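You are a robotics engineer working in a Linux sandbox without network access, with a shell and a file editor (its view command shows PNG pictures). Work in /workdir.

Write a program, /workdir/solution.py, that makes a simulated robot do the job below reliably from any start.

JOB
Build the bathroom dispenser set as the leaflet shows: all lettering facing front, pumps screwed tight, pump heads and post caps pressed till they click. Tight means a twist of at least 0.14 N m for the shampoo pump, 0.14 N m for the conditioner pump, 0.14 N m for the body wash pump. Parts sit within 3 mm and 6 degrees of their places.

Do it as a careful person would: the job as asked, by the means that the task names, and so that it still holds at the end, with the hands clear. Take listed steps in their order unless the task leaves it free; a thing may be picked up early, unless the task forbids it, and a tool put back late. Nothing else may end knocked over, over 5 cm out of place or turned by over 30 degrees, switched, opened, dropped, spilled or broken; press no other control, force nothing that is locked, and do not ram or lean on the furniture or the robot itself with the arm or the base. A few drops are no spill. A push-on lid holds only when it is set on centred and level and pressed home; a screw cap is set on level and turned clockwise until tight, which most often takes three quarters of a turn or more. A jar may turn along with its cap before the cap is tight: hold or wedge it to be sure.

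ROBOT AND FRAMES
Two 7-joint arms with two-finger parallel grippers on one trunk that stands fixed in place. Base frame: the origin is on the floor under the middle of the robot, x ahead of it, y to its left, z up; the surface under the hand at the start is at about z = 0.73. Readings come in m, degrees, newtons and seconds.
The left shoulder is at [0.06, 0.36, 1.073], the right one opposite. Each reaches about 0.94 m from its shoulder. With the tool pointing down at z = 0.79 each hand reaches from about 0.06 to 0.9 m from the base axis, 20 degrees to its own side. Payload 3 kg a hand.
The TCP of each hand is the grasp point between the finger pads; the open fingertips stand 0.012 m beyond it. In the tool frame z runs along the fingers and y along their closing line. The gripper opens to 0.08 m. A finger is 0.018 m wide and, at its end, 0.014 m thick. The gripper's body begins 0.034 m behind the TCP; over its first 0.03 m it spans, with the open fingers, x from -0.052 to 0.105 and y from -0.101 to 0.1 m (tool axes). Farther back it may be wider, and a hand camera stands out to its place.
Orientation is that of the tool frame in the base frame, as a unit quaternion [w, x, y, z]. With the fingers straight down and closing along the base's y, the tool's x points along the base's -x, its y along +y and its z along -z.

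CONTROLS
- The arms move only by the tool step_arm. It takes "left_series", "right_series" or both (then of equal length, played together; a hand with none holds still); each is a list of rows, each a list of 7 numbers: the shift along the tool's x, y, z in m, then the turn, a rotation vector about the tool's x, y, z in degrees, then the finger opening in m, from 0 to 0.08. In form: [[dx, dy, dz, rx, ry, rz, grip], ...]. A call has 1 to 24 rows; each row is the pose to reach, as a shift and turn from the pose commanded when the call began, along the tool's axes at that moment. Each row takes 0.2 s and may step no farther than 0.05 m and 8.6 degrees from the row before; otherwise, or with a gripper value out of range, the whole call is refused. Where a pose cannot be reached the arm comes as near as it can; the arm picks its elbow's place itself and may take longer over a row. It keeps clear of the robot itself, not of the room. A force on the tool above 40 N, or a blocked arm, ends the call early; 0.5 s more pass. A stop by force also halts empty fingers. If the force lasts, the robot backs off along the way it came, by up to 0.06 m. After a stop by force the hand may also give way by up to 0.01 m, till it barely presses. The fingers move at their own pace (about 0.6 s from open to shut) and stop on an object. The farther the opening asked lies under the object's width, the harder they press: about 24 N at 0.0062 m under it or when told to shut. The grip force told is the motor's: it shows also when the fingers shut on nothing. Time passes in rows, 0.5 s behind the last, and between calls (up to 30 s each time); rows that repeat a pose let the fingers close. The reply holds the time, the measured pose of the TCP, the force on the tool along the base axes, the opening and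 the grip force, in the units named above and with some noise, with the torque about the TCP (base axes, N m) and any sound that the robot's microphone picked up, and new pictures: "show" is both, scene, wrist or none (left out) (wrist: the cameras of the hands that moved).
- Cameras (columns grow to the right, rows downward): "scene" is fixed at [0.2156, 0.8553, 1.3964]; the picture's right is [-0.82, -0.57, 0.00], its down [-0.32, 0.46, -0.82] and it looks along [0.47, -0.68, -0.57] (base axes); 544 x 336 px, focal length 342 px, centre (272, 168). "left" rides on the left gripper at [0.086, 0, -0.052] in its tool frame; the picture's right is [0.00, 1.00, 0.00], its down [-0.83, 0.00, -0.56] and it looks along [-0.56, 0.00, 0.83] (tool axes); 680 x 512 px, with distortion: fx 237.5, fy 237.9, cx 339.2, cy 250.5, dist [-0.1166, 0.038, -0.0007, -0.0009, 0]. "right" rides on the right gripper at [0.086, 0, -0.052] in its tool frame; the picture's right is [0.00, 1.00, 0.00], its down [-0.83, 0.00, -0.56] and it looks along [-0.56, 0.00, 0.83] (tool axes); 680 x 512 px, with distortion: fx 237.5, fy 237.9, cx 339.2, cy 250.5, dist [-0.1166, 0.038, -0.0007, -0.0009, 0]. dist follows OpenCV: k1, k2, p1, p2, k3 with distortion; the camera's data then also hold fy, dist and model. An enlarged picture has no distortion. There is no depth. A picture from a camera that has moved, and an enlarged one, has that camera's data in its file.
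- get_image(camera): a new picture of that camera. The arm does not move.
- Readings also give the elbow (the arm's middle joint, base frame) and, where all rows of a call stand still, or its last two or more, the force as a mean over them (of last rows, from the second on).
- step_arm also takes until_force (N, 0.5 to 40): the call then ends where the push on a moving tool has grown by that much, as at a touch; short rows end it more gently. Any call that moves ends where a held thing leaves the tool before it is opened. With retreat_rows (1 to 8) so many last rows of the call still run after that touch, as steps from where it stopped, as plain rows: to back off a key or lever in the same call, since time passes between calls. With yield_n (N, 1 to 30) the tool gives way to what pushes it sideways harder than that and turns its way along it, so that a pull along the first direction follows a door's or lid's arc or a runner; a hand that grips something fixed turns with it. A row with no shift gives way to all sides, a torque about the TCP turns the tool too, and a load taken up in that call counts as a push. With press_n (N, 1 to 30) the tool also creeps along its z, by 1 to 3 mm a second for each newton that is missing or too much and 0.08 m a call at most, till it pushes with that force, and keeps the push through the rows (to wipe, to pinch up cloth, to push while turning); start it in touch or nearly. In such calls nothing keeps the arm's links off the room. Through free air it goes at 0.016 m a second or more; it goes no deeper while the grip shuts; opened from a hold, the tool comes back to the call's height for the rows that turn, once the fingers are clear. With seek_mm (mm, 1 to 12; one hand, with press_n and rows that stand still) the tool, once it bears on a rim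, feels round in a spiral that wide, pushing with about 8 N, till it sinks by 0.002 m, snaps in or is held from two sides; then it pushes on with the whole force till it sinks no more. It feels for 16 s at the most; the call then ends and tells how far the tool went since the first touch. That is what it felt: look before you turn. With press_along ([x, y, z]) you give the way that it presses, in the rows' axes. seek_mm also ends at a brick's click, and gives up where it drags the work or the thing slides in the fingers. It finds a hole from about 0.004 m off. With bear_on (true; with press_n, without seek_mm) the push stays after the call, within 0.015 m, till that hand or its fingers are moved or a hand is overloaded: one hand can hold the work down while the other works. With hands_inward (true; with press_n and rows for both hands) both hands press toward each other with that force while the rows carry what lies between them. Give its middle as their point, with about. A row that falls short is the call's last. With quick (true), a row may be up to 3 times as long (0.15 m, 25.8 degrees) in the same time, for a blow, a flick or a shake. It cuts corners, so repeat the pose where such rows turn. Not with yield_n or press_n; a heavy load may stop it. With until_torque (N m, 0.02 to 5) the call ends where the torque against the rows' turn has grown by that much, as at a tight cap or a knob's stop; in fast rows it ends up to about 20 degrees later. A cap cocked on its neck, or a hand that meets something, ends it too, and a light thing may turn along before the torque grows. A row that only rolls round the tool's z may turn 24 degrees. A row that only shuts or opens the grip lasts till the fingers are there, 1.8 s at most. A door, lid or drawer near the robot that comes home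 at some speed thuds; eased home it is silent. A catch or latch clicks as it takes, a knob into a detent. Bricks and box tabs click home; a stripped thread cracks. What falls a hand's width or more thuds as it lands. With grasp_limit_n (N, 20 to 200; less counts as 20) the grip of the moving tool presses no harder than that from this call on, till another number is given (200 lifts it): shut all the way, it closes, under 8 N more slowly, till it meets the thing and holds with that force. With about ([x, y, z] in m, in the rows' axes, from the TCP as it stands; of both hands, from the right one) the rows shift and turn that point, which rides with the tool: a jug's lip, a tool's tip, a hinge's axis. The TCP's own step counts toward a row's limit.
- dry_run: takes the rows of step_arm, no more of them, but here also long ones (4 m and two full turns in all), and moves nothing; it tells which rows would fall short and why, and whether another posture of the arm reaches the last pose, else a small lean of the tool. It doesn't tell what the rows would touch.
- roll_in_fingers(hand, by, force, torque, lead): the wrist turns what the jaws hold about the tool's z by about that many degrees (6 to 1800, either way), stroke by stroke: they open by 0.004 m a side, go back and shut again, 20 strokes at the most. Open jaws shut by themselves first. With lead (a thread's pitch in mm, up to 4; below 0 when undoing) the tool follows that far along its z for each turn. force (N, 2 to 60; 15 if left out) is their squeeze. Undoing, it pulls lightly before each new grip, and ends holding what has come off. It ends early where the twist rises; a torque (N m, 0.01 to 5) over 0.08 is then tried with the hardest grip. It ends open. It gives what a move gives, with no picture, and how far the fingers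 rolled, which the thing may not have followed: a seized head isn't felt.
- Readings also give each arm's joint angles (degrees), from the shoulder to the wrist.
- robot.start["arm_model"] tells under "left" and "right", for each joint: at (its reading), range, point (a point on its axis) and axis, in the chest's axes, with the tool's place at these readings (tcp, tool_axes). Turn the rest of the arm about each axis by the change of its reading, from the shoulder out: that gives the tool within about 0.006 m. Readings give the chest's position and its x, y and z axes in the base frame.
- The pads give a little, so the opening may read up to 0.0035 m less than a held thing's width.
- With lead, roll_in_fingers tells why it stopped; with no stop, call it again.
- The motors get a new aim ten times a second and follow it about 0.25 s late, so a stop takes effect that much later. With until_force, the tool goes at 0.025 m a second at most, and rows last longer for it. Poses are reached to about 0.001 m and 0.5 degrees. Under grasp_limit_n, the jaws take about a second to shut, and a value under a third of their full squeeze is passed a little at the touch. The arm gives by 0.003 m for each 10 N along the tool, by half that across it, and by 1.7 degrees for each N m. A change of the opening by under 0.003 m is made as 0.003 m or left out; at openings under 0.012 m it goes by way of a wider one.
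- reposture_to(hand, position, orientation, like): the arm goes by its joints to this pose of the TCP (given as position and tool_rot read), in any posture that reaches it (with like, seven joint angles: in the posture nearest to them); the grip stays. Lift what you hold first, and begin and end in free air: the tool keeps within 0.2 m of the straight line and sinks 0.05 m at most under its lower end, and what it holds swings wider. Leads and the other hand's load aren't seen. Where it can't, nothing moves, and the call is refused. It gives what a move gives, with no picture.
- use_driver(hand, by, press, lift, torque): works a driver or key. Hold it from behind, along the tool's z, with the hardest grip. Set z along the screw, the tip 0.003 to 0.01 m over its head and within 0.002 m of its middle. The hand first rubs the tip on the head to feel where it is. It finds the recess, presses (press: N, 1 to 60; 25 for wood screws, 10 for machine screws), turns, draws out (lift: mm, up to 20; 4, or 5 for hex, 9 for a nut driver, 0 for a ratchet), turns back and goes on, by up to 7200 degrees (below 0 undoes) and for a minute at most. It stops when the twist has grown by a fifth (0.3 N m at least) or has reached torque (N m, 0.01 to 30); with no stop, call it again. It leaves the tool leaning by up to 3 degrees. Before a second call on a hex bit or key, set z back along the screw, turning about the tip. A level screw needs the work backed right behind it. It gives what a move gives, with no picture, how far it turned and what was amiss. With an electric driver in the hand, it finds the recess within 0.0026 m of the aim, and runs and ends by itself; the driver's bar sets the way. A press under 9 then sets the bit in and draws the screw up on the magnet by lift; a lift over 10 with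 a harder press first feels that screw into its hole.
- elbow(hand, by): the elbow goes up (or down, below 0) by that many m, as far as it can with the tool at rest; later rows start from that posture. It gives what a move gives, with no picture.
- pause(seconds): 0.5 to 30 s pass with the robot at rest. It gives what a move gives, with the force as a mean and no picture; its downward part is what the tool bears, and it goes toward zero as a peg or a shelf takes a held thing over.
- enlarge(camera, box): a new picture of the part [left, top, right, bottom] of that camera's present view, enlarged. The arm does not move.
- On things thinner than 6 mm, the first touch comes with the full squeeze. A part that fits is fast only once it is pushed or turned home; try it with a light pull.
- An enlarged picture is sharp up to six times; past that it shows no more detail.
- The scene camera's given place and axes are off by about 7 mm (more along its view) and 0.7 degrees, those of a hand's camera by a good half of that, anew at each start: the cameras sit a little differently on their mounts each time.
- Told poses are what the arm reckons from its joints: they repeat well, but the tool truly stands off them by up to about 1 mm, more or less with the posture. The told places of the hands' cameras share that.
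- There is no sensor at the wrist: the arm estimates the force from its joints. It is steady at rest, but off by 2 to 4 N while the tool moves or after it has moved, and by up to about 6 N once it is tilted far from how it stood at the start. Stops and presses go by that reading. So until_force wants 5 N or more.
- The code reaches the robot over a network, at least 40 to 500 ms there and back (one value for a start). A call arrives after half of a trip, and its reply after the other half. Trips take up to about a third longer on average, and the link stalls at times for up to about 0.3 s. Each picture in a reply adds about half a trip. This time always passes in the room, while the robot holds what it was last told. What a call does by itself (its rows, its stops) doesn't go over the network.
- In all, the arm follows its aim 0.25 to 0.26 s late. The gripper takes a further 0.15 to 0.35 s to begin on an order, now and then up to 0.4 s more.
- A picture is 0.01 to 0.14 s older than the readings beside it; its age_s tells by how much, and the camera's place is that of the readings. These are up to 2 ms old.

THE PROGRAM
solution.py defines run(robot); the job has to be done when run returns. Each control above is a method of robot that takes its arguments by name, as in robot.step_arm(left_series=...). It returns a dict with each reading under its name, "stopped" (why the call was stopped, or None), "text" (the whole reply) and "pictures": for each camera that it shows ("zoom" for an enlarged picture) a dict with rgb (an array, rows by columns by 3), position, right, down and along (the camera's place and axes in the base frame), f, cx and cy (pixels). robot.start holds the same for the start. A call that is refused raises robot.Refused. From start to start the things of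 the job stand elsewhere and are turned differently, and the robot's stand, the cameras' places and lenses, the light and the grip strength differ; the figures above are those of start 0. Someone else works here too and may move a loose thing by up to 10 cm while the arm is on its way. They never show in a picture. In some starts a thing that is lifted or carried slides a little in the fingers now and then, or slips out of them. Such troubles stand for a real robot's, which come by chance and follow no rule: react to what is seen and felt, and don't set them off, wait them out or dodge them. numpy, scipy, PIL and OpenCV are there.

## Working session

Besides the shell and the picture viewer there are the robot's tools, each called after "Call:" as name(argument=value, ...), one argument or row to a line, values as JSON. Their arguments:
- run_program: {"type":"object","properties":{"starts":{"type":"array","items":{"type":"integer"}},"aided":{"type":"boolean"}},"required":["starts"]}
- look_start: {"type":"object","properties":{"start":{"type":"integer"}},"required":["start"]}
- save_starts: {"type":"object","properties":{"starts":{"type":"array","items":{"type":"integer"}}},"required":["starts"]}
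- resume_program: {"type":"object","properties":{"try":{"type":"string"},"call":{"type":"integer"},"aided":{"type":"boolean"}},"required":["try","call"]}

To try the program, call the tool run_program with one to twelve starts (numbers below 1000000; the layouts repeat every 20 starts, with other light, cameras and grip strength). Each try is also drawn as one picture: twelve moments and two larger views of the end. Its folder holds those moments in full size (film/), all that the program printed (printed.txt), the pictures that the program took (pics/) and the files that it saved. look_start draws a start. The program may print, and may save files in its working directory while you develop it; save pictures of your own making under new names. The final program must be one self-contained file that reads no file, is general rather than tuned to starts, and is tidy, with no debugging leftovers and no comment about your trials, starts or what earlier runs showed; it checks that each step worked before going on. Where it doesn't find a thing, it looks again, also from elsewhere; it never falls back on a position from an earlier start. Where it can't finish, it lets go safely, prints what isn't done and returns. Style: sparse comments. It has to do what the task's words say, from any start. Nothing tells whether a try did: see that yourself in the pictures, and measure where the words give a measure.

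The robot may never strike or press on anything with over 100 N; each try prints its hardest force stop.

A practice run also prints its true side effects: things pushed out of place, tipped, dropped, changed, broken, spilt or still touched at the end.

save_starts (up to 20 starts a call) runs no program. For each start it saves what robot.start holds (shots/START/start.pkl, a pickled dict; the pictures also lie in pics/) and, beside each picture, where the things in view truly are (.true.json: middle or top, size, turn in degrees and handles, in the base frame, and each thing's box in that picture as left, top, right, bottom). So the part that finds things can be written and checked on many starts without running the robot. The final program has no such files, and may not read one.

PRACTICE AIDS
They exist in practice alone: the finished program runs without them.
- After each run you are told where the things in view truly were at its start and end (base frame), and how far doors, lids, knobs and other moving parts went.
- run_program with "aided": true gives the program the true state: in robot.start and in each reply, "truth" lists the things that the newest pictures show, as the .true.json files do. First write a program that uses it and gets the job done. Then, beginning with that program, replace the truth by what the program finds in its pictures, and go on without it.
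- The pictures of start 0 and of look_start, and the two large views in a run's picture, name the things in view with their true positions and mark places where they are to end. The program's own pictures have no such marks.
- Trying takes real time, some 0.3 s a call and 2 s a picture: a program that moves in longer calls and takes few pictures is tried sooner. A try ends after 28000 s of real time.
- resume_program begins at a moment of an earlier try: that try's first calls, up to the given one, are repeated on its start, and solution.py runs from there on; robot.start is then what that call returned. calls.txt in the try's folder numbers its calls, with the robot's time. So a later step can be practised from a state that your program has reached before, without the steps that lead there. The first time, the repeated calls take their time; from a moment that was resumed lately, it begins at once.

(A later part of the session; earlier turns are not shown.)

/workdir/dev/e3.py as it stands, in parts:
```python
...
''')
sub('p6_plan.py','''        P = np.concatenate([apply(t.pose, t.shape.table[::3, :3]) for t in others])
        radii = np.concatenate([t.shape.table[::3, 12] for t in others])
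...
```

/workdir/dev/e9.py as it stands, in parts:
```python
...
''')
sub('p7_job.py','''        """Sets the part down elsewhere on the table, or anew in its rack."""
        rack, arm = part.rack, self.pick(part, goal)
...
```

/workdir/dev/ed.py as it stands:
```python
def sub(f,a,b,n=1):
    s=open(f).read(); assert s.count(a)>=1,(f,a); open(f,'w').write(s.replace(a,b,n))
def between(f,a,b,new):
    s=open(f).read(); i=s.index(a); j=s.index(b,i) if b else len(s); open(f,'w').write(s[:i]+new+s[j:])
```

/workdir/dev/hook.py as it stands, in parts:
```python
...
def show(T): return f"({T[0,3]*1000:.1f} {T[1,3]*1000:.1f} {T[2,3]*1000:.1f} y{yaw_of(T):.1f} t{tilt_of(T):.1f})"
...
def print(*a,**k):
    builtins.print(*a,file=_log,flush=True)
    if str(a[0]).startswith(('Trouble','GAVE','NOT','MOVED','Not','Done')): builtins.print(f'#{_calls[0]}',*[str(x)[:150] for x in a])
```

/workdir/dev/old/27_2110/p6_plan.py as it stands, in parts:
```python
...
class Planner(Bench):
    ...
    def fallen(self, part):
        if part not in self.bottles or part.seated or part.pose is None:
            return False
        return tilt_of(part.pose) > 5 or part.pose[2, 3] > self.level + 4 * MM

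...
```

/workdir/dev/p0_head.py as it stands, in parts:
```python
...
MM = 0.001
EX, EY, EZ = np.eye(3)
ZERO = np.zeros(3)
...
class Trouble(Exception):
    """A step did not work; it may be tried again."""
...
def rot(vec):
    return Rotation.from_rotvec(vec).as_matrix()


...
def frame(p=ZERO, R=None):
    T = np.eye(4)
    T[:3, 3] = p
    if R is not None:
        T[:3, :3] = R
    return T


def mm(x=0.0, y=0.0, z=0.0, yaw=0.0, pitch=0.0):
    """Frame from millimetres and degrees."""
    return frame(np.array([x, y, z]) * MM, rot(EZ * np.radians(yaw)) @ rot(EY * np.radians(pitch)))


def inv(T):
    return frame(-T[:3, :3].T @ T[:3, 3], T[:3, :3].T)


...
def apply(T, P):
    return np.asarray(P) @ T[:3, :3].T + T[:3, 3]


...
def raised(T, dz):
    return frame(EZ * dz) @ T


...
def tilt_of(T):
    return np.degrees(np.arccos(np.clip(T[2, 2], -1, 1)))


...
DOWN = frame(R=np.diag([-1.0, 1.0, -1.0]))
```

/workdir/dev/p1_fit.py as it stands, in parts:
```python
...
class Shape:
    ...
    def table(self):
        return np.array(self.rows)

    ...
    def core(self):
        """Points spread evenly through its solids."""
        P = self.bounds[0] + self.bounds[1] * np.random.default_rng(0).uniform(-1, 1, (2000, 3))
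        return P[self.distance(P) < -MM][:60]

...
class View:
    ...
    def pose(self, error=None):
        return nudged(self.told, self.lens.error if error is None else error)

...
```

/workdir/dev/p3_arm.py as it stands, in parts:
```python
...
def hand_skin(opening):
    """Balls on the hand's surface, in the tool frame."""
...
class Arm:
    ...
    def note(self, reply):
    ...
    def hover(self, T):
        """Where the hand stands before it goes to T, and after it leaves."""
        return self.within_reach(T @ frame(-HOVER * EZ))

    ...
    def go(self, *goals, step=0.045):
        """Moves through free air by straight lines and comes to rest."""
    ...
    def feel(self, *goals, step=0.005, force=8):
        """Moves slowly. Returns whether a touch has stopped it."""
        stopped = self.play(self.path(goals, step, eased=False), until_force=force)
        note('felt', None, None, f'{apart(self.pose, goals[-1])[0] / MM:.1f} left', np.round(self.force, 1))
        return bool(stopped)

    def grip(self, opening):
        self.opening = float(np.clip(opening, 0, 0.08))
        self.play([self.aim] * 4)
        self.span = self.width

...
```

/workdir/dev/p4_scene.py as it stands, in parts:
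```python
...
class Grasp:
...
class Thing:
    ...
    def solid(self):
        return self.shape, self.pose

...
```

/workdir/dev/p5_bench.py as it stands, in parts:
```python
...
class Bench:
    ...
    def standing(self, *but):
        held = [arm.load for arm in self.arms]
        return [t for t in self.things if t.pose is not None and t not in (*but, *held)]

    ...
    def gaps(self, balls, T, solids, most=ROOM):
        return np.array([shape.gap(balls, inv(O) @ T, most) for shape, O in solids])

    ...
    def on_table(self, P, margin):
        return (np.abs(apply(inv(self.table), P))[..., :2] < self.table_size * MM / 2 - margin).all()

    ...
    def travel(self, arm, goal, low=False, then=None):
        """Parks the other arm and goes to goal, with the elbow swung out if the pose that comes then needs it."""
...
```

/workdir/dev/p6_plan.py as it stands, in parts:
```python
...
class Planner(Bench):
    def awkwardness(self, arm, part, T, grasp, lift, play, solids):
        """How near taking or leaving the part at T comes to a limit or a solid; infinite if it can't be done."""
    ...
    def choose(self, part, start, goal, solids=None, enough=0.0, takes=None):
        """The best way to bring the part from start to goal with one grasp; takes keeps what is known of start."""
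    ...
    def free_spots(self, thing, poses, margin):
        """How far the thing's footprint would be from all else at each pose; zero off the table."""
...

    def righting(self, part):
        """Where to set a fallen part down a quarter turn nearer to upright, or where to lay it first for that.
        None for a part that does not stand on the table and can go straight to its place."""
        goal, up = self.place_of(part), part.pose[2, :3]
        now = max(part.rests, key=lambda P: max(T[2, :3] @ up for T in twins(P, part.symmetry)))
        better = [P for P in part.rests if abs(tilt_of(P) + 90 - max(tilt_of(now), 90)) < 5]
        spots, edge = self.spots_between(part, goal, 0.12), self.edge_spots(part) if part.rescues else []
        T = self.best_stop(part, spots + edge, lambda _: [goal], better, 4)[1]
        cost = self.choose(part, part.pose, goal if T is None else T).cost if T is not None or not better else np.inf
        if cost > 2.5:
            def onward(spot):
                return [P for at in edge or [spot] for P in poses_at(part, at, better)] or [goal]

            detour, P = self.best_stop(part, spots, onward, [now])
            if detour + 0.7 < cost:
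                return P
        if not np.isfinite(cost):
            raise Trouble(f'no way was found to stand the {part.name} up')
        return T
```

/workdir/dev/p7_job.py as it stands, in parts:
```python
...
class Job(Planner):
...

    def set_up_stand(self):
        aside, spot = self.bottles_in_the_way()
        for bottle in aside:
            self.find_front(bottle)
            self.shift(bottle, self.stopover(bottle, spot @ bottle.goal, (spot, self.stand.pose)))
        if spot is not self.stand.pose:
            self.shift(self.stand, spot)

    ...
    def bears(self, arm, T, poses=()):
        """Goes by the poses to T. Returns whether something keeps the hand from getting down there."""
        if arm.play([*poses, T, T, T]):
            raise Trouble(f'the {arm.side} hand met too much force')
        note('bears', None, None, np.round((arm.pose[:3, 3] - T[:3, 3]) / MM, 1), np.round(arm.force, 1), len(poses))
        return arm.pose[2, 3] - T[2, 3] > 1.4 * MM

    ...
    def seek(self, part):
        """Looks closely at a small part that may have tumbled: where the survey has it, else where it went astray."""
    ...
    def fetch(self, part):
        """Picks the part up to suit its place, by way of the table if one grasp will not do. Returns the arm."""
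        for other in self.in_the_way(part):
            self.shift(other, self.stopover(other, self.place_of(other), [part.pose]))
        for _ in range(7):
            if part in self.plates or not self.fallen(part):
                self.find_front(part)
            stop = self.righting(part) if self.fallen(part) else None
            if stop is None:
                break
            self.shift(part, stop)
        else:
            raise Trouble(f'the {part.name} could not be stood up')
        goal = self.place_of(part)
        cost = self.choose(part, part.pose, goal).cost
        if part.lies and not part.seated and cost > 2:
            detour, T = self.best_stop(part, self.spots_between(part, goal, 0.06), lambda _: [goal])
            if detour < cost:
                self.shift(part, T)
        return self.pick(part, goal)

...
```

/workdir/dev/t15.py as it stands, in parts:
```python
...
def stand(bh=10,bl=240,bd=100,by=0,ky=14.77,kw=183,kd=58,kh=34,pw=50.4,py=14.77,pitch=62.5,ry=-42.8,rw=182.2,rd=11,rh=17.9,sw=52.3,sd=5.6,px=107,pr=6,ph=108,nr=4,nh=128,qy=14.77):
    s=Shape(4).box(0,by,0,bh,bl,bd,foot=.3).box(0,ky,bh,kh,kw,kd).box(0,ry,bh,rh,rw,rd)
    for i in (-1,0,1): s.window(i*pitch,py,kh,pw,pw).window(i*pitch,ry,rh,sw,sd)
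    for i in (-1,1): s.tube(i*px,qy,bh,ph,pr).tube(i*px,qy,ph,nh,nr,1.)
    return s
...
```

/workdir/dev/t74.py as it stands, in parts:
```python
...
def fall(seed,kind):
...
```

View /workdir/pics/a.png

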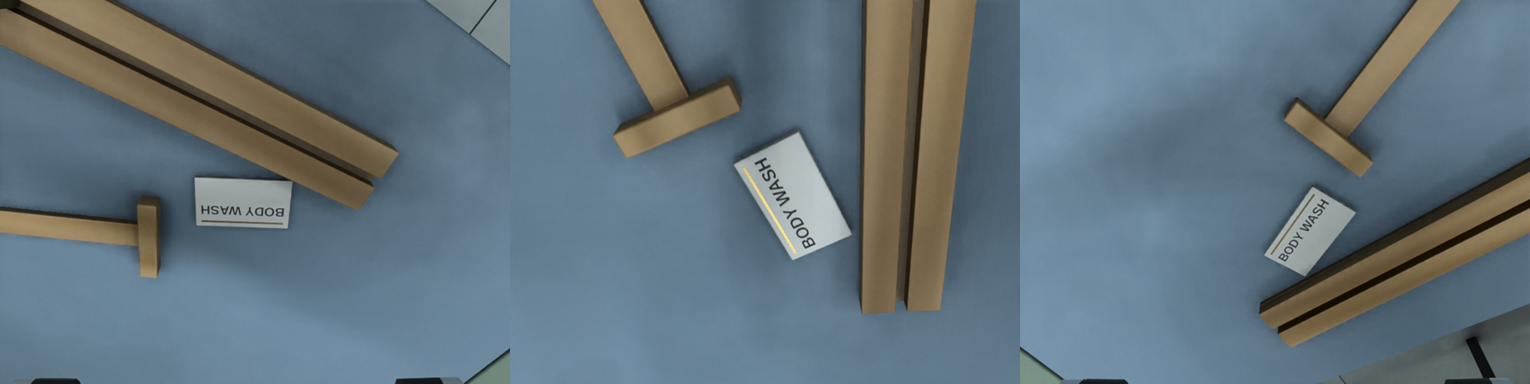

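```bash
cd /workdir/dev; ./snap.sh; python3 - <<'E'
from ed import *
sub('p6_plan.py','''    def righting(self, part):''','''    def dragging(self, part):
        """How to drag a hemmed-in part to more room: the arm, its touch on top of the part and the shift; or None."""
        def gap(shift):
            return self.gaps(part.shape.balls, frame(shift) @ part.pose, solids[1:]).min()

        def touch(yaw, pitch):
            T = frame(middle + 0.05 * EZ) @ mm(yaw=yaw, pitch=pitch) @ DOWN @ mm(9 * np.sign(pitch), 0, -12)
            for _ in range(4):
                T = raised(T, MM - part.shape.gap(hand_skin(0.0), inv(part.pose) @ T, 0.1))
            return Grasp(abs(pitch) / 40, inv(part.pose) @ T, 0.0)

        def trouble(arm, grasp, shift):
            return grasp.dislike + sum(self.awkwardness(arm, part, frame(k * shift) @ part.pose, grasp, 0, 0, solids)
                                       for k in (0, 0.5, 1))

        solids, middle = self.solids(part), apply(part.pose, part.shape.core.mean(0))
        cost, least = self.choose(part, part.pose, part.pose, solids, 1.5).cost, min(gap(ZERO), 2 * MM) - MM
        shifts = [length * rot(EZ * a) @ EX for length in (0.03, 0.06) for a in np.radians(range(0, 360, 15))]
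        shifts = [s for s in shifts if cost > 1.5 and all(gap(k * s) > least for k in np.linspace(0.1, 1, 7))]
        room = self.free_spots(part, [frame(s) @ part.pose for s in shifts], 0.03)
        for shift in [shifts[k] for k in np.argsort(-room)[:4] if room[k] > 0.012]:
            if self.choose(part, frame(shift) @ part.pose, frame(shift) @ part.pose, solids, 0.5).cost + 1 < cost:
                touches = [touch(yaw, pitch) for yaw in range(0, 360, 30) for pitch in (0, 20, -20, 35)]
                way = min(itertools.product(self.arms, touches, [shift]), key=lambda way: trouble(*way))
                if np.isfinite(trouble(*way)):
                    return way
        return None

    def righting(self, part):''')
sub('p7_job.py','''    def set_up_stand(self):''','''    def drag(self, part, arm, touch, shift):
        """Sets the shut fingertips lightly on the part, draws it along and looks where it has got to."""
        note('drag', part, part.pose, arm.side, show(part.pose @ touch.pose), np.round(shift / MM))
        arm.grip(0)
        self.travel(arm, arm.hover(part.pose @ touch.pose), then=part.pose @ touch.pose)
        tool = part.pose @ touch.pose
        if arm.feel(tool @ frame(-0.025 * EZ), raised(tool, 2 * MM)):
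            raise Trouble(f'the fingers met something on the way to the {part.name}')
        for down in (1, 3, 5, 7):
            if self.bears(arm, raised(tool, -down * MM), [raised(tool, (1.5 - down) * MM)]):
                arm.feel(frame(shift) @ arm.aim, force=15)
                break
        part.pose = frame((arm.pose - tool)[:3, 3] * (1, 1, 0)) @ part.pose
        arm.go(raised(arm.pose, 0.01), arm.hover(arm.pose))
        arm.grip(0.08)
        self.seek(part)

    def set_up_stand(self):''')
sub('p7_job.py','''        for _ in range(7):
            if part in self.plates or not self.fallen(part):''','''        way = self.dragging(part) if self.fallen(part) else None
        if way:
            self.drag(part, *way)
        for _ in range(7):
            if part in self.plates or not self.fallen(part):''')
E
cat t74.py; cat x21.py; grep -n 'def truejob' -A25 t*.py | head -50
```

```text
# random falls of small parts, real fetch on a dry job
from t28 import *
import dv
dv.note=lambda *a:None
SP=pickle.load(open('SPOT.pkl','rb'))
class Dry(Job):
    def find_front(s,p): pass
    def examine(s,p,m): pass
    def leg(s,p,goal,what):
        w=s.choose(p,p.pose,goal); arm=w.arm
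        if arm is None: raise Trouble('no way')
        arm.load,arm.held,arm.width=p,inv(w.grasp.pose),w.grasp.width
        a=raised(w.start@w.grasp.pose,(p.depth+10 if s.fallen(p) else p.draw)*MM); c=raised(w.goal@w.grasp.pose,(max(p.draw,p.depth)+5)*MM)
        v=next(filter(None,(s.route(arm,a,c,arm.balls(),s.solids(),0.0 if p.low else s.ceiling(),care) for care in(.7,.35,.1))),None); arm.load=None
        C=''.join('C' if arm.cramped(P@w.grasp.pose) else '' for P in (w.start,w.goal))
        s.out.append(f'[{what} {arm.side[0]}{w.cost:.1f}{C} {180-tilt_of(a):.0f}/{180-tilt_of(c):.0f} t{tilt_of(goal):.0f} @{goal[0,3]*1000:.0f},{goal[1,3]*1000:.0f}'+(']' if v else ' NOROUTE]'))
        p.pose=w.goal; p.rack=None
    def shift(s,p,goal): s.leg(p,goal,'' if p is s.part else p.name)
    def pick(s,p,goal): s.leg(p,goal,'put')
def fall(seed,kind):
    rng=np.random.default_rng(seed)
    while True:
        s=int(rng.integers(20)); J=truejob(s,Dry); J.level=J.stand.pose[2,3]; J.stand.pose=SP[s]; J.out=[]
        L=getattr(J,kind); b=J.part=L[int(rng.integers(len(L)))]
        for q in J.parts[:J.parts.index(b)]: q.pose=J.stand.pose@q.goal; q.seated=True; q.rack=None
        u=rng.uniform(0,1); p=(1-u)*b.pose[:3,3]+u*(J.stand.pose@b.goal)[:3,3]
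        P=b.rests[int(rng.choice(len(b.rests),p={'plates':(.1,.42,.42,.06),'heads':(0,.4,.4,.2),'caps':(0,.8,.2),'pumps':(.5,.5)}[kind]))]
        yaw=rng.uniform(0,360) if kind!='plates' or rng.random()<.3 else -90+rng.normal(0,25)
        T=mm(p[0]/MM,p[1]/MM,J.level/MM)@mm(*rng.normal(0,50 if kind=='pumps' else 22,2),0,yaw)@P
        if J.gaps(b.shape.balls,T,J.solids(b)[1:]).min()<0.001 or not J.on_table(apply(T,b.shape.corners()),0): continue
        b.pose=T; b.rack=None; return s,J,b
if __name__=='__main__':
  for seed in (map(int,sys.argv[3:]) if sys.argv[2]=="l" else range(int(sys.argv[2]),int(sys.argv[3]))):
    s,J,b=fall(seed,sys.argv[1]); t0=time.time(); first=show(inv(J.stand.pose)@b.pose)
    try: J.fetch(b)
    except Trouble as t: J.out.append('FAIL')
    print(seed,s,b.name[:4],first.replace('.00',''),*J.out,round(time.time()-t0),flush=True)
FAULTS={}
_play=Arm.play
def _play2(self,poses,**o):
    part=self.load
    if not(part and part.name in FAULTS and len(poses)>11 and not o and FAULTS.get('armed')): return _play(self,poses,**o)
    k=int(FAULTS.pop(part.name)*(len(poses)-4)); first=max(0,k-12)
    if first: _play(self,poses[:first])
    chunk=poses[first:k+2]+[poses[k+1]]*2; rows=self.rows(chunk)
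    for r in rows[max(0,k-first-1):]: r[6]=min(.08,self.width+.008)
    print('MOVED INJECT',part.name,k,len(poses),show(chunk[-1]@self.held))
    self.note(self.robot.step_arm(**{self.side+'_series':rows})); self.resync()
    _play(self,[self.aim]*5)
    return 'injected'
Arm.play=_play2
_insert=Job.insert
def _insert2(self,arm,part,twist):
    FAULTS['armed']=True
    try: return _insert(self,arm,part,twist)
    finally: FAULTS['armed']=False
Job.insert=_insert2
_take=Bench.take_stock
def _take2(self,things):
    if any(t.tries for t in things):
        save_state(self,'stock')
        pickle.dump(dict(things=[t.name for t in things],views=[v.name for v in self.views],tries={t.name:len(t.tries) for t in self.things},dropped={t.name:t.lost_at for t in self.things},truth=TRUTH,seen=ROBOT[0].seen),open(f'stock_{_calls[0]}.pkl','wb'))
    return _take(self,things)
Bench.take_stock=_take2
def run(robot):
    robot=Spy(robot)
    J=robot.job=load_state(robot,RESUME) if RESUME else Job(robot)
    rng=np.random.default_rng(int(robot.start['left_position'][0]*1e4+robot.start['pictures']['left']['rgb'].sum()) if not RESUME else 1)
    small=J.caps+J.pumps+J.heads
    for p in [J.plates[k] for k in rng.permutation(3)[:2]]+[J.bottles[rng.integers(3)]]: FAULTS[p.name]=rng.uniform(.05,1)
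    if rng.random()<.5: FAULTS[J.pumps[rng.integers(3)].name]=rng.choice([.03,.99])
    print('MOVED FAULTS',FAULTS)
    if not RESUME: J.persist(J.set_up_stand)
    for part in J.parts:
        if not part.done and (not part.host or part.host.done):
            try: J.persist(J.install,part)
            except (Trouble,robot.Refused) as t:
                print('GAVE UP',part.name,t); save_state(J,'gave up'); J.finish(); part.tries.clear()
    for plate in J.plates[::2]:
        if plate.done:
            plate.unchecked=True
            try: J.persist(J.install,plate)
            except (Trouble,robot.Refused) as t: print('GAVE UP',plate.name,t)
    J.finish()
    print('NOT PLACED',[p.name for p in J.parts if not p.done])
ATTEMPTS=5
t28.py:8:def truejob(s,cls=Planner):
t28.py-9-    J=cls(Fake(s)); W=tworld(s)
t28.py-10-    J.stand.pose=W['stand'][1]; J.bar.pose=W['bar'][1]; J.pump_rack.pose=W['prack'][1]; J.plate_rack.pose=W['nrack'][1]
t28.py-11-    J.bar_rest.pose=J.bar.pose@mm(z=-12)
t28.py-12-    for n,L in (('bottle',J.bottles),('cap',J.caps),('pump',J.pumps),('head',J.heads),('plate',J.plates)):
t28.py-13-        for i,t in enumerate(L): t.pose=W[f'{n}{i}'][1]
t28.py-14-    J.leaflet,J.table,J.table_size=LEAF[s]; length,width=J.table_size
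t28.py-15-    J.fixtures=[(Shape(1000).box(0, 0, -40, 0, length, 3 * width),J.table),(Shape(1000).box(length / 2 + 50, 0, 0, 900, 100, 3 * width),J.table),(LEAFLET,J.leaflet@LEAFLET_LEAN)]
t28.py-16-    return J
t28.py-17-def trial(J,s):
t28.py-18-    t0=time.time()
t28.py-19-    print(s,show(J.stand.pose))
t28.py-20-    aside,T=J.bottles_in_the_way(); c=0
t28.py-21-    for b in aside:
t28.py-22-        b.pose=J.stopover(b,T@b.goal,(T,J.stand.pose)); print('  aside',b.name,show(b.pose))
t28.py-23-    w=J.choose(J.stand,J.stand.pose,T)
t28.py-24-    lift=None
t28.py-25-    if w.arm:
t28.py-26-        arm=w.arm; arm.load,arm.held,arm.width=J.stand,inv(w.grasp.pose),.0576
t28.py-27-        a,b=raised(w.start@w.grasp.pose,.015),raised(w.goal@w.grasp.pose,.015)
t28.py-28-        v=J.route(arm,a,b,arm.balls(),J.solids(),0.0); arm.load=None; lift=v and round((v[1][2,3]-a[2,3])*1000+15)
t28.py-29-    print('  ->',round(w.cost,1),show(T),w.arm and w.arm.side,'lift',lift,round(time.time()-t0,1))
t28.py-30-    J.stand.pose=T; out=[]
t28.py-31-    for p in J.parts:
t28.py-32-      g=J.place_of(p)
t28.py-33-      try:
```

```bash
cd /workdir/dev; cat > t89.py <<'E'
# hemmed-in falls: with and without dragging
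from t74 import *
class Dry2(Dry):
    def drag(s,p,arm,touch,shift):
        s.out.append(f'[DRAG {arm.side[0]} {180-tilt_of(p.pose@touch.pose):.0f} {np.round(shift[:2]/MM)}]'); p.pose=frame(shift)@p.pose
kind=sys.argv[1]; n=0
for seed in range(int(sys.argv[2]),int(sys.argv[3])):
    s,J,b=fall(seed,kind); n+=1
    if not J.fallen(b): continue
    c=J.choose(b,b.pose,b.pose,None,1.5).cost
    if c<=1.5: continue
    J.__class__=Dry2; t0=time.time(); first=show(inv(J.stand.pose)@b.pose); g=J.gaps(b.shape.balls,b.pose,J.solids(b)[1:]).min()
    try: J.fetch(b)
    except Trouble as t: J.out.append('FAIL')
    print(seed,s,b.name[:4],f'c{c:.1f} gap{g/MM:.0f}',first.replace('.00',''),*J.out,round(time.time()-t0),flush=True)
print(kind,n)
E
(timeout 500 python3 t89.py plates 0 150 > /tmp/a.txt 2>&1 &  timeout 500 bash -c 'python3 t89.py caps 0 70; python3 t89.py heads 0 70; python3 t89.py pumps 0 40' > /tmp/b.txt 2>&1; wait); cut -c1-210 /tmp/a.txt /tmp/b.txt
```

```text
2 10 sham c1.5 gap7 (-150.23 -51.14 2 yaw 30.39 tilt 90) [ l2.0 20/20 t90 @506,-270] [ r0.6 47/43 t0 @508,-255] [put r0.0 26/26 t0 @499,42] 39
9 4 cond c2.4 gap4 (-155.46 -91.32 2 yaw -23.95 tilt 90) [ r2.1 20/20 t90 @393,-348] [ r0.9 47/43 t0 @405,-253] [put r0.0 26/26 t0 @479,-40] 88
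11 2 sham c1.6 gap18 (-232.54 -128 2 yaw 153.25 tilt 90) [ l1.6 0/0 t90 @460,224] [ l0.8 47/43 t0 @460,210] [put l0.0 26/26 t0 @570,108] 62
13 17 body cinf gap12 (-33.36 -98.56 2 yaw 147.79 tilt 90) FAIL 4
15 9 cond cinf gap9 (-64.47 -83.70 28 yaw 78.35 tilt 180) [DRAG r 0 [-30.   0.]] [ l0.6 47/43 t90 @397,138] [ l1.2 43/43 t90 @680,404] [ l0.8 47/43 t0 @409,-124] [put r1.3 20/20 t0 @459,83] 50
20 5 cond c1.6 gap20 (-70.23 -117.25 2 yaw -72.78 tilt 90) [ r1.6 20/20 t90 @408,-143] [ r0.8 47/43 t0 @409,-132] [put r0.0 26/26 t0 @515,69] 69
25 11 cond c1.8 gap2 (-175.88 67.89 2 yaw 1.15 tilt 90) [ l2.0 0/0 t90 @567,-222] [ r1.6 47/43 t0 @560,-240] [put r0.0 26/26 t0 @584,-1] 77
0 17 righ cinf gap20 (211.07 77.29 9 yaw 125.95 tilt 90) FAIL 16
1 14 righ c1.8 gap10 (166.23 31.02 9 yaw -170.32 tilt 90) [ r1.5 20/20 t90 @531,-420] [ r1.1 47/43 t0 @540,-420] [put r0.0 0/0 t0 @596,-66] 41
```

```bash
cd /workdir/dev; cat > t90.py <<'E'
from t74 import *
kind=sys.argv[1]; n=0; t00=time.time()
for seed in range(int(sys.argv[2]),int(sys.argv[3])):
    s,J,b=fall(seed,kind); n+=1
    if not J.fallen(b): continue
    c=J.choose(b,b.pose,b.pose,None,1.5).cost
    if c<=1.5: continue
    t0=time.time(); first=show(inv(J.stand.pose)@b.pose); g=J.gaps(b.shape.balls,b.pose,J.solids(b)[1:]).min()
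    w=J.dragging(b); out='none'
    if w:
        arm,touch,shift=w; P=frame(shift)@b.pose
        out=f'DRAG {arm.side[0]} {180-tilt_of(b.pose@touch.pose):.0f} {np.round(shift[:2]/MM)} -> c{J.choose(b,P,P,None,.5).cost:.1f}'
    print(seed,s,b.name[:4],f'c{c:.1f} gap{g/MM:.0f}',np.round(b.pose[:2,3]/MM),first.replace('.00',''),out,round(time.time()-t0),flush=True)
print(kind,n,time.time()-t00)
E
(timeout 200 python3 t90.py plates 0 250 > /tmp/a.txt 2>&1 &  timeout 200 bash -c 'python3 t90.py caps 0 70; python3 t90.py heads 0 70; python3 t90.py pumps 0 40' > /tmp/b.txt 2>&1; wait); cut -c1-210 /tmp/a.txt /tmp/b.txt
```

```text
2 10 sham c1.5 gap7 [489. 130.] (-150.23 -51.14 2 yaw 30.39 tilt 90) none 1
9 4 cond c2.4 gap4 [429. 115.] (-155.46 -91.32 2 yaw -23.95 tilt 90) none 1
11 2 sham c1.6 gap18 [514. 291.] (-232.54 -128 2 yaw 153.25 tilt 90) none 2
13 17 body cinf gap12 [471. 158.] (-33.36 -98.56 2 yaw 147.79 tilt 90) none 1
15 9 cond cinf gap9 [449. 160.] (-64.47 -83.70 28 yaw 78.35 tilt 180) DRAG r 0 [-30.   0.] -> c0.0 3
20 5 cond c1.6 gap20 [428. 126.] (-70.23 -117.25 2 yaw -72.78 tilt 90) none 2
25 11 cond c1.8 gap2 [591. 206.] (-175.88 67.89 2 yaw 1.15 tilt 90) none 1
26 13 sham c2.2 gap18 [480. 123.] (-163.20 58.74 2 yaw -22.30 tilt 90) none 1
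27 18 sham c2.0 gap6 [419. 240.] (-304.27 -17.91 28 yaw -49.92 tilt 180) none 1
28 13 cond c1.8 gap11 [445. 138.] (-197.70 41.92 2 yaw -45.46 tilt 90) none 1
31 17 cond cinf gap14 [456. 205.] (-66.54 -135.32 2 yaw -87.06 tilt 90) none 1
33 17 cond cinf gap9 [510. 168.] (-60.83 -70.26 2 yaw -28.04 tilt 90) none 1
35 2 cond c1.6 gap20 [535. 188.] (-134.54 -89.81 2 yaw 46.20 tilt 90) none 7
38 6 cond cinf gap1 [448. 183.] (-151.92 7.10 2 yaw -97.08 tilt 90) none 1
42 10 sham c1.5 gap6 [495. 130.] (-150.42 -45.25 2 yaw -12.81 tilt 90) none 1
45 18 cond c2.2 gap7 [501. 105.] (-149.53 12.62 2 yaw -23.71 tilt 90) none 1
49 0 cond c1.8 gap3 [597. 121.] (-19.66 -89.81 2 yaw 53 tilt 90) none 1
55 12 sham c1.5 gap9 [579. 263.] (-108.88 -89.92 2 yaw 69.09 tilt 90) none 1
69 13 cond c2.0 gap2 [539.  84.] (-95.65 78.80 2 yaw -84.79 tilt 90) none 1
77 5 cond c1.5 gap2 [419. 145.] (-90.53 -123.48 2 yaw -7.23 tilt 90) none 1
88 10 sham c1.5 gap9 [533. 134.] (-153.60 -6.87 2 yaw -9.89 tilt 90) none 1
109 7 cond cinf gap17 [579.   1.] (-5.03 -91 28 yaw 67.59 tilt 180) DRAG l 0 [-60.   0.] -> c0.0 4
110 11 body c1.6 gap12 [614. 184.] (-144.76 76.79 2 yaw -62.95 tilt 90) none 2
115 12 body c1.5 gap8 [498. 249.] (-48.56 -145.91 2 yaw 37.30 tilt 90) none 2
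118 13 body c1.8 gap20 [519. 125.] (-139.92 89.94 2 yaw -36.85 tilt 90) none 1
121 5 cond c2.2 gap4 [462. 193.] (-131.42 -73.49 2 yaw 27.72 tilt 90) none 1
122 18 body c1.5 gap13 [511. 139.] (-178.41 34.07 2 yaw -74.95 tilt 90) none 1
129 11 cond c1.6 gap6 [578. 200.] (-177.37 53.58 2 yaw -15.04 tilt 90) none 1
131 17 cond cinf gap20 [465. 161.] (-32.66 -105.02 2 yaw -2.05 tilt 90) none 1
132 17 sham cinf gap20 [503. 217.] (-100 -100.98 2 yaw 58.19 tilt 90) none 3
136 13 body c2.2 gap7 [501. 113.] (-142.29 67.85 2 yaw -26.86 tilt 90) none 1
143 17 sham cinf gap20 [515. 246.] (-131.67 -104.56 2 yaw 112.71 tilt 90) none 1
144 9 cond c1.6 gap10 [452. 178.] (-82.07 -88.60 2 yaw 22.30 tilt 90) none 2
145 12 body c1.5 gap17 [538. 247.] (-71.81 -112.58 2 yaw 68.64 tilt 90) none 2
148 7 cond cinf gap2 [555. -38.] (35.31 -68.82 28 yaw 141.58 tilt 180) DRAG l 0 [-42.  42.] -> c0.0 4
151 13 body c2.2 gap20 [447. 111.] (-175.89 25.67 2 yaw -28.95 tilt 90) none 1
153 13 body c3.6 gap3 [470. 110.] (-159.91 42.87 2 yaw -38.43 tilt 90) none 1
158 5 cond c1.7 gap5 [438. 149.] (-91.12 -104.31 2 yaw 36.53 tilt 90) none 2
159 17 body cinf gap20 [463. 194.] (-60.01 -123.28 2 yaw 116.48 tilt 90) none 1
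165 17 cond cinf gap20 [462. 169.] (-38.46 -112.06 2 yaw 56.18 tilt 90) none 2
167 12 cond c1.5 gap17 [521. 201.] (-24.82 -98.33 2 yaw 73.66 tilt 90) none 2
168 13 sham c1.7 gap20 [454. 108.] (-168.29 29.29 2 yaw -153.24 tilt 90) none 3
170 5 cond c1.8 gap6 [458. 163.] (-101.96 -81.87 2 yaw 17.34 tilt 90) none 1
172 5 cond c1.7 gap4 [445. 191.] (-131.70 -90.14 2 yaw -137.50 tilt 90) none 1
177 13 cond c1.8 gap14 [481. 138.] (-174.12 69.31 2 yaw -18.16 tilt 90) none 1
190 6 cond c3.3 gap3 [450. 247.] (-191.25 56.96 28 yaw -80.86 tilt 180) DRAG l 0 [58. 16.] -> c0.0 4
191 2 body c1.5 gap17 [505.  98.] (-40.22 -103.68 2 yaw 32.34 tilt 90) none 2
193 12 cond c1.5 gap7 [551. 196.] (-38.43 -71.67 2 yaw 37.04 tilt 90) none 2
195 17 cond cinf gap18 [512. 230.] (-115.62 -99.27 2 yaw 30.92 tilt 90) none 1
206 14 sham c2.0 gap8 [567. 214.] (-174.32 -13.15 2 yaw -7.34 tilt 90) none 1
208 17 body cinf gap20 [438. 196.] (-49.57 -146.06 2 yaw 14.93 tilt 90) none 1
209 13 cond c1.8 gap14 [477. 127.] (-168.67 58.69 2 yaw -65.11 tilt 90) none 3
210 2 cond c1.6 gap20 [543. 290.] (-236.57 -99.83 2 yaw 57.33 tilt 90) none 2
219 13 sham c1.7 gap17 [431.  96.] (-174.49 3.48 2 yaw -46.91 tilt 90) none 2
0 17 righ cinf gap20 [ 501. -141.] (211.07 77.29 9 yaw 125.95 tilt 90) none 3
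1 14 righ c1.8 gap10 [ 611. -126.] (166.23 31.02 9 yaw -170.32 tilt 90) none 3
3 16 left c1.6 gap1 [ 467. -297.] (124.47 -58.81 19 yaw 99.58 tilt 180) DRAG r 20 [ 16. -58.] -> c0.5 5
5 13 righ cinf gap3 [ 643. -142.] (144.45 13.37 9 yaw 152.89 tilt 90) none 2
12 12 left cinf gap6 [686. 144.] (-78.56 67.59 9 yaw -168.46 tilt 90) none 2
15 4 righ cinf gap13 [ 493. -182.] (141.64 -27.03 9 yaw 57.10 tilt 90) none 3
17 14 righ cinf gap10 [639. -96.] (136.04 59.11 9 yaw -65.69 tilt 90) none 3
18 11 righ cinf gap7 [ 657. -151.] (166.29 -53.57 9 yaw 104.06 tilt 90) none 2
23 8 left cinf gap16 [ 694. -162.] (-10.76 169.87 9 yaw -40.55 tilt 90) none 2
24 7 left cinf gap20 [ 667. -156.] (-2.64 88.86 9 yaw -27.70 tilt 90) none 3
26 17 left cinf gap20 [494. -78.] (159.57 39.43 9 yaw 16.63 tilt 90) none 3
33 18 righ cinf gap7 [ 511. -151.] (94.33 -65.05 9 yaw -104.20 tilt 90) none 4
36 7 left cinf gap20 [ 689. -149.] (-25.23 94.64 19 yaw 115.22 tilt 180) none 12
37 3 righ cinf gap11 [ 636. -263.] (137.78 57.58 9 yaw 23.01 tilt 90) none 3
38 4 left cinf gap20 [ 516. -191.] (150.91 -3.62 9 yaw -41.54 tilt 90) none 4
44 0 left cinf gap4 [743. -80.] (-2.09 158.49 9 yaw 1.95 tilt 90) none 3
48 12 righ cinf gap20 [586. -27.] (118.22 89.95 9 yaw -157.21 tilt 90) none 3
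49 0 left cinf gap20 [733. -10.] (-38.76 97.89 9 yaw 4.53 tilt 90) none 3
50 15 righ c2.7 gap4 [684.  76.] (131.70 -20.47 9 yaw 20.44 tilt 90) none 4
55 0 left cinf gap4 [734. -88.] (9.85 158.26 9 yaw 129.65 tilt 90) none 2
57 1 righ cinf gap17 [ 567. -254.] (191.42 -56.23 19 yaw 2.52 tilt 180) DRAG l 35 [-58.  16.] -> c0.5 15
61 8 left c2.8 gap20 [719. -46.] (-90.43 82.04 9 yaw 45.30 tilt 90) none 3
65 3 left cinf gap10 [ 712. -202.] (42.35 76.81 9 yaw -147.68 tilt 90) none 2
68 11 righ c1.8 gap12 [ 676. -300.] (305.14 -111.75 9 yaw 91.79 tilt 90) none 3
caps 70 192.56157422065735
```

```bash
cd /workdir/dev; python3 - <<'E'
from ed import *
between('p6_plan.py','    def dragging(self, part):','    def righting(self, part):','''    def dragging(self, part):
        """How to drag a hemmed-in part to more room: the arm, its touch on top of the part and the shift; or None."""
        def room(shift):
            T = frame(shift) @ part.pose
            return self.gaps(part.shape.balls, T, solids[1:], 0.1).min() * self.on_table(middle + shift, 0.05)

        def touch(yaw, pitch):
            T = frame(middle + 0.05 * EZ) @ mm(yaw=yaw, pitch=pitch) @ DOWN @ mm(9 * np.sign(pitch), 0, -12)
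            for _ in range(4):
                T = raised(T, MM - part.shape.gap(hand_skin(0.0), inv(part.pose) @ T, 0.1))
            return Grasp(abs(pitch) / 40, inv(part.pose) @ T, 0.0)

        def bother(way):
            arm, grasp, shift = way
            return grasp.dislike + sum(self.awkwardness(arm, part, frame(k * shift) @ part.pose, grasp, 0, 0, solids)
                                       for k in (0, 0.5, 1))

        solids, middle = self.solids(part), apply(part.pose, part.shape.core.mean(0))
        cost, least = self.choose(part, part.pose, part.pose, solids, 2).cost, min(room(ZERO), 2 * MM) - MM
        if cost <= 2:
            return None
        shifts = [length * rot(EZ * a) @ EX for length in (0.03, 0.06) for a in np.radians(range(0, 360, 15))]
        shifts = [s for s in shifts if all(room(k * s) > least for k in np.linspace(0.1, 1, 7)) and room(s) > 0.01]
        touches = [touch(yaw, pitch) for yaw in range(0, 360, 30) for pitch in (0, 20, -20, 35)]
        for shift in sorted(shifts, key=room)[:-7:-1]:
            T = frame(shift) @ part.pose
            if self.choose(part, T, T, solids, 1).cost + 0.7 < cost:
                way = min(itertools.product(self.arms, touches, [shift]), key=bother)
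                if np.isfinite(bother(way)):
                    return way
        return None

''')
sub('t90.py',"n+=1\n","n+=1; J.table[2,3]=J.level\n")
sub('t90.py',"c<=1.5","c<=2")
sub('t90.py',"None,1.5","None,2")
E
(timeout 240 python3 t90.py plates 0 300 > /tmp/a.txt 2>&1 &  timeout 240 bash -c 'python3 t90.py caps 0 45; python3 t90.py heads 0 45; python3 t90.py pumps 0 20' > /tmp/b.txt 2>&1; wait); cut -c1-210 /tmp/a.txt /tmp/b.txt
```

```text
9 4 cond c2.2 gap4 [429. 115.] (-155.46 -91.32 2 yaw -23.95 tilt 90) DRAG r 0 [-42. -42.] -> c1.0 10
15 9 cond cinf gap9 [449. 160.] (-64.47 -83.70 28 yaw 78.35 tilt 180) DRAG r 0 [-52. -30.] -> c0.0 6
38 6 cond cinf gap1 [448. 183.] (-151.92 7.10 2 yaw -97.08 tilt 90) none 14
45 18 cond c2.1 gap7 [501. 105.] (-149.53 12.62 2 yaw -23.71 tilt 90) DRAG r 20 [-30.  52.] -> c1.0 8
109 7 cond cinf gap17 [579.   1.] (-5.03 -91 28 yaw 67.59 tilt 180) DRAG l 0 [-60.   0.] -> c0.0 6
148 7 cond cinf gap2 [555. -38.] (35.31 -68.82 28 yaw 141.58 tilt 180) DRAG l 0 [-42.  42.] -> c0.0 6
153 13 body c3.0 gap3 [470. 110.] (-159.91 42.87 2 yaw -38.43 tilt 90) DRAG l 20 [42. 42.] -> c1.1 8
190 6 cond c3.3 gap3 [450. 247.] (-191.25 56.96 28 yaw -80.86 tilt 180) DRAG l 0 [58. 16.] -> c0.0 5
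262 14 body c3.3 gap4 [579. 196.] (-156.18 -0.97 2 yaw 1.39 tilt 90) DRAG l 20 [52. 30.] -> c1.1 5
plates 300 167.39616060256958
5 13 righ cinf gap3 [ 643. -142.] (144.45 13.37 9 yaw 152.89 tilt 90) none 23
12 12 left cinf gap6 [686. 144.] (-78.56 67.59 9 yaw -168.46 tilt 90) none 26
15 4 righ cinf gap13 [ 493. -182.] (141.64 -27.03 9 yaw 57.10 tilt 90) none 31
17 14 righ cinf gap10 [639. -96.] (136.04 59.11 9 yaw -65.69 tilt 90) none 39
18 11 righ cinf gap7 [ 657. -151.] (166.29 -53.57 9 yaw 104.06 tilt 90) DRAG l 35 [-58. -16.] -> c1.0 13
23 8 left cinf gap16 [ 694. -162.] (-10.76 169.87 9 yaw -40.55 tilt 90) none 24
24 7 left cinf gap20 [ 667. -156.] (-2.64 88.86 9 yaw -27.70 tilt 90) none 21
26 17 left cinf gap20 [494. -78.] (159.57 39.43 9 yaw 16.63 tilt 90) DRAG r 0 [-15. -26.] -> c1.0 10
```

```bash
cd /workdir/dev; cat > t91.py <<'E'
from t74 import *
kind=sys.argv[1]
for seed in map(int,sys.argv[2:]):
    s,self,part=fall(seed,kind); self.table[2,3]=self.level; t0=time.time()
    solids, middle = self.solids(part), apply(part.pose, part.shape.core.mean(0))
    def room(shift):
        T = frame(shift) @ part.pose
        return self.gaps(part.shape.balls, T, solids[1:], 0.1).min() * self.on_table(middle + shift, 0.05)
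    def touch(yaw, pitch):
        T = frame(middle + 0.05 * EZ) @ mm(yaw=yaw, pitch=pitch) @ DOWN @ mm(9 * np.sign(pitch), 0, -12)
        for _ in range(4):
            T = raised(T, MM - part.shape.gap(hand_skin(0.0), inv(part.pose) @ T, 0.1))
        return Grasp(abs(pitch) / 40, inv(part.pose) @ T, 0.0)
    ok=[(a.side[0],y,p) for y in range(0,360,15) for p in (0,20,-20,35,-35,50) for g in [touch(y,p)] for a in self.arms if np.isfinite(self.awkwardness(a,part,part.pose,g,0,0,solids))]
    near=sorted([(round(self.gaps(part.shape.balls,part.pose,[t.solid()],.2)[0]/MM),t.name) for t in self.standing(part)])[:4]
    least=min(room(ZERO),2*MM)-MM
    shifts = [length * rot(EZ * a) @ EX for length in (0.03, 0.06,0.1) for a in np.radians(range(0, 360, 15))]
    shifts = [s for s in shifts if all(room(k * s) > least for k in np.linspace(0.1, 1, 7)) and room(s) > 0.01]
    print(seed,near,'touches',len(ok),ok[:8],[(np.round(s[:2]/MM),round(room(s)/MM),round(self.choose(part,frame(s)@part.pose,frame(s)@part.pose,solids,1).cost,1)) for s in sorted(shifts,key=room)[:-3:-1]],round(time.time()-t0),flush=True)
E
(timeout 240 python3 t91.py caps 5 12 15 > /tmp/a.txt 2>&1 &  timeout 240 bash -c 'python3 t91.py caps 17 23 24;python3 t91.py plates 38' > /tmp/b.txt 2>&1; wait); cut -c1-410 /tmp/a.txt /tmp/b.txt
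```

```text
5 [(3, 'stand'), (35, 'pump rack'), (39, 'body wash bottle'), (81, 'shampoo pump')] touches 0 [] [(array([87., 50.]), 57, inf), (array([97., 26.]), 46, np.float64(2.5))] 9
12 [(6, 'stand'), (20, 'shampoo bottle'), (56, 'conditioner bottle'), (95, 'lock bar')] touches 0 [] [(array([ 50., -87.]), 89, np.float64(1.0)), (array([ 26., -97.]), 85, np.float64(0.7))] 8
15 [(13, 'stand'), (51, 'pump rack'), (53, 'body wash bottle'), (57, 'conditioner pump head')] touches 7 [('r', 105, -20), ('r', 180, 35), ('l', 180, 35), ('l', 210, 50), ('l', 225, 50), ('r', 285, 20), ('l', 285, 20)] [(array([ -0., -30.]), 42, inf), (array([ -0., -60.]), 40, inf)] 13
17 [(10, 'stand'), (16, 'conditioner pump head'), (48, 'body wash bottle'), (94, 'lock bar')] touches 5 [('r', 0, 35), ('r', 75, -20), ('l', 225, 50), ('l', 240, 35), ('l', 255, 20)] [(array([87., 50.]), 74, np.float64(1.0)), (array([97., 26.]), 70, np.float64(1.0))] 6
23 [(16, 'pump rack'), (61, 'shampoo pump'), (62, 'conditioner pump head'), (102, 'stand')] touches 9 [('r', 0, -20), ('l', 0, -20), ('r', 15, -20), ('l', 15, -20), ('r', 105, 35), ('r', 195, 20), ('l', 195, 20), ('r', 195, 35)] [(array([71., 71.]), 73, inf), (array([30., 52.]), 61, inf)] 9
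24 [(23, 'stand'), (36, 'conditioner bottle'), (45, 'body wash bottle'), (54, 'pump rack')] touches 0 [] [(array([97., 26.]), 49, inf), (array([-42., -42.]), 39, inf)] 10
38 [(1, 'stand'), (39, 'shampoo bottle'), (45, 'shampoo name plate'), (61, 'plate rack')] touches 8 [('r', 0, -35), ('l', 0, -35), ('r', 15, -35), ('l', 15, -35), ('r', 330, -35), ('l', 330, -35), ('r', 345, -35), ('l', 345, -35)] [(array([50., 87.]), 22, np.float64(1.0)), (array([16., 58.]), 21, np.float64(1.1))] 5
```

```bash
cd /workdir/dev; python3 - <<'E'
from ed import *
between('p6_plan.py','        def bother(way):','    def righting(self, part):','''        def bother(arm, grasp, shift):
            return grasp.dislike + self.awkwardness(arm, part, frame(shift) @ part.pose, grasp, 0, 0, solids)

        solids, middle = self.solids(part), apply(part.pose, part.shape.core.mean(0))
        cost, least = self.choose(part, part.pose, part.pose, solids, 2).cost, min(room(ZERO), 2 * MM) - MM
        if cost <= 2:
            return None
        shifts = [length * rot(EZ * a) @ EX for length in (0.03, 0.06, 0.1) for a in np.radians(range(0, 360, 20))]
        shifts = [s for s in shifts if all(room(k * s) > least for k in np.linspace(0.1, 1, 10)) and room(s) > 0.01]
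        touches = [touch(yaw, pitch) for yaw in range(0, 360, 15) for pitch in (0, 20, -20, 35, -35)]
        ways = sorted(itertools.product(self.arms, touches), key=lambda way: bother(*way, ZERO))
        ways = [way for way in ways[:12] if np.isfinite(bother(*way, ZERO))]
        for shift in sorted(shifts, key=lambda s: np.linalg.norm(s) / 4 - room(s))[:16]:
            T = frame(shift) @ part.pose
            way = next((way for way in ways if all(bother(*way, k * shift) < 2 for k in (1, 0.6, 0.3))), None)
            if way and self.choose(part, T, T, solids, 1).cost + 0.7 < cost:
                return *way, shift
        return None

''')
sub('t90.py',"for seed in range(int(sys.argv[2]),int(sys.argv[3])):",'for seed in (map(int,sys.argv[3:]) if sys.argv[2]=="l" else range(int(sys.argv[2]),int(sys.argv[3]))):')
E
(timeout 240 bash -c 'python3 t90.py plates l 9 15 38 45 109 148 153 190 262; python3 t90.py heads 0 30' > /tmp/a.txt 2>&1 &  timeout 240 bash -c 'python3 t90.py caps l 5 12 15 17 18 23 24 26 33 37 38; python3 t90.py pumps 0 20' > /tmp/b.txt 2>&1; wait); cut -c1-210 /tmp/a.txt /tmp/b.txt
```

```text
9 4 cond c2.2 gap4 [429. 115.] (-155.46 -91.32 2 yaw -23.95 tilt 90) DRAG r 0 [-23. -19.] -> c1.0 10
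15 9 cond cinf gap9 [449. 160.] (-64.47 -83.70 28 yaw 78.35 tilt 180) DRAG r 0 [-30.   0.] -> c0.0 6
38 6 cond cinf gap1 [448. 183.] (-151.92 7.10 2 yaw -97.08 tilt 90) DRAG r 35 [-5. 30.] -> c1.1 7
45 18 cond c2.1 gap7 [501. 105.] (-149.53 12.62 2 yaw -23.71 tilt 90) DRAG r 20 [-30.  52.] -> c1.0 8
109 7 cond cinf gap17 [579.   1.] (-5.03 -91 28 yaw 67.59 tilt 180) DRAG r 0 [-30.   0.] -> c0.0 5
148 7 cond cinf gap2 [555. -38.] (35.31 -68.82 28 yaw 141.58 tilt 180) DRAG l 0 [-46.  39.] -> c0.0 5
153 13 body c3.0 gap3 [470. 110.] (-159.91 42.87 2 yaw -38.43 tilt 90) DRAG r 20 [100.   0.] -> c1.0 7
190 6 cond c3.3 gap3 [450. 247.] (-191.25 56.96 28 yaw -80.86 tilt 180) DRAG l 0 [56. 21.] -> c0.0 6
262 14 body c3.3 gap4 [579. 196.] (-156.18 -0.97 2 yaw 1.39 tilt 90) DRAG l 20 [56. 21.] -> c1.2 7
plates 9 68.96737003326416
2 16 sham cinf gap20 [ 467. -341.] (165.99 -74.06 20.40 yaw -76.91 tilt 180) DRAG r 0 [ -5. -30.] -> c2.1 6
11 2 sham cinf gap11 [ 578. -129.] (170.49 7.59 12 yaw -159.67 tilt 90) DRAG r 20 [-30. -52.] -> c0.7 6
12 12 sham cinf gap9 [660.  99.] (-27.23 73.99 12 yaw -78.46 tilt 90) none 5
14 3 body c3.4 gap20 [ 554. -270.] (195.77 -0.70 12 yaw 169.64 tilt 90) DRAG r 0 [-46. -39.] -> c0.7 6
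17 13 sham cinf gap4 [ 491. -286.] (157.15 -196.18 12 yaw -15.88 tilt 90) DRAG r 0 [-17. -98.] -> c0.7 6
19 19 body cinf gap17 [ 544. -112.] (133.35 -79.82 12 yaw 142.89 tilt 90) DRAG r 0 [-50. -87.] -> c0.7 10
20 17 sham cinf gap17 [ 557. -115.] (159.99 112.11 12 yaw 38.14 tilt 90) DRAG r 20 [-30. -52.] -> c0.7 7
29 18 sham cinf gap2 [ 552. -195.] (150.14 -42.11 12 yaw -104.53 tilt 90) DRAG r 20 [ 15. -26.] -> c0.7 7
heads 30 64.63774633407593
5 13 righ cinf gap3 [ 643. -142.] (144.45 13.37 9 yaw 152.89 tilt 90) none 7
12 12 left cinf gap6 [686. 144.] (-78.56 67.59 9 yaw -168.46 tilt 90) none 5
15 4 righ cinf gap13 [ 493. -182.] (141.64 -27.03 9 yaw 57.10 tilt 90) DRAG l 35 [-60.   0.] -> c0.7 42
17 14 righ cinf gap10 [639. -96.] (136.04 59.11 9 yaw -65.69 tilt 90) DRAG r 20 [-77. -64.] -> c0.7 16
18 11 righ cinf gap7 [ 657. -151.] (166.29 -53.57 9 yaw 104.06 tilt 90) DRAG l 35 [-100.    0.] -> c0.7 19
23 8 left cinf gap16 [ 694. -162.] (-10.76 169.87 9 yaw -40.55 tilt 90) none 6
24 7 left cinf gap20 [ 667. -156.] (-2.64 88.86 9 yaw -27.70 tilt 90) none 5
26 17 left cinf gap20 [494. -78.] (159.57 39.43 9 yaw 16.63 tilt 90) DRAG r 0 [-15. -26.] -> c1.0 12
33 18 righ cinf gap7 [ 511. -151.] (94.33 -65.05 9 yaw -104.20 tilt 90) DRAG r 0 [-46.  39.] -> c1.0 13
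37 3 righ cinf gap11 [ 636. -263.] (137.78 57.58 9 yaw 23.01 tilt 90) DRAG r 0 [-10. -59.] -> c1.0 12
38 4 left cinf gap20 [ 516. -191.] (150.91 -3.62 9 yaw -41.54 tilt 90) DRAG r 20 [-28. -10.] -> c4.7 11
caps 11 188.3453929424286
0 17 cond cinf gap1 [557. -77.] (126.94 93.14 15.70 yaw 125.95 tilt 90) none 5
7 5 cond cinf gap11 [580. -88.] (164.97 -0.46 15.70 yaw 150.26 tilt 90) none 8
9 2 body cinf gap10 [ 656. -102.] (129.91 79.46 15.66 yaw -60.38 tilt 81.10) none 4
16 10 cond cinf gap3 [ 747. -239.] (218.77 206.58 15.70 yaw -144.69 tilt 90) DRAG r 20 [-17.  98.] -> c0.0 5
pumps 20 40.55158066749573
```

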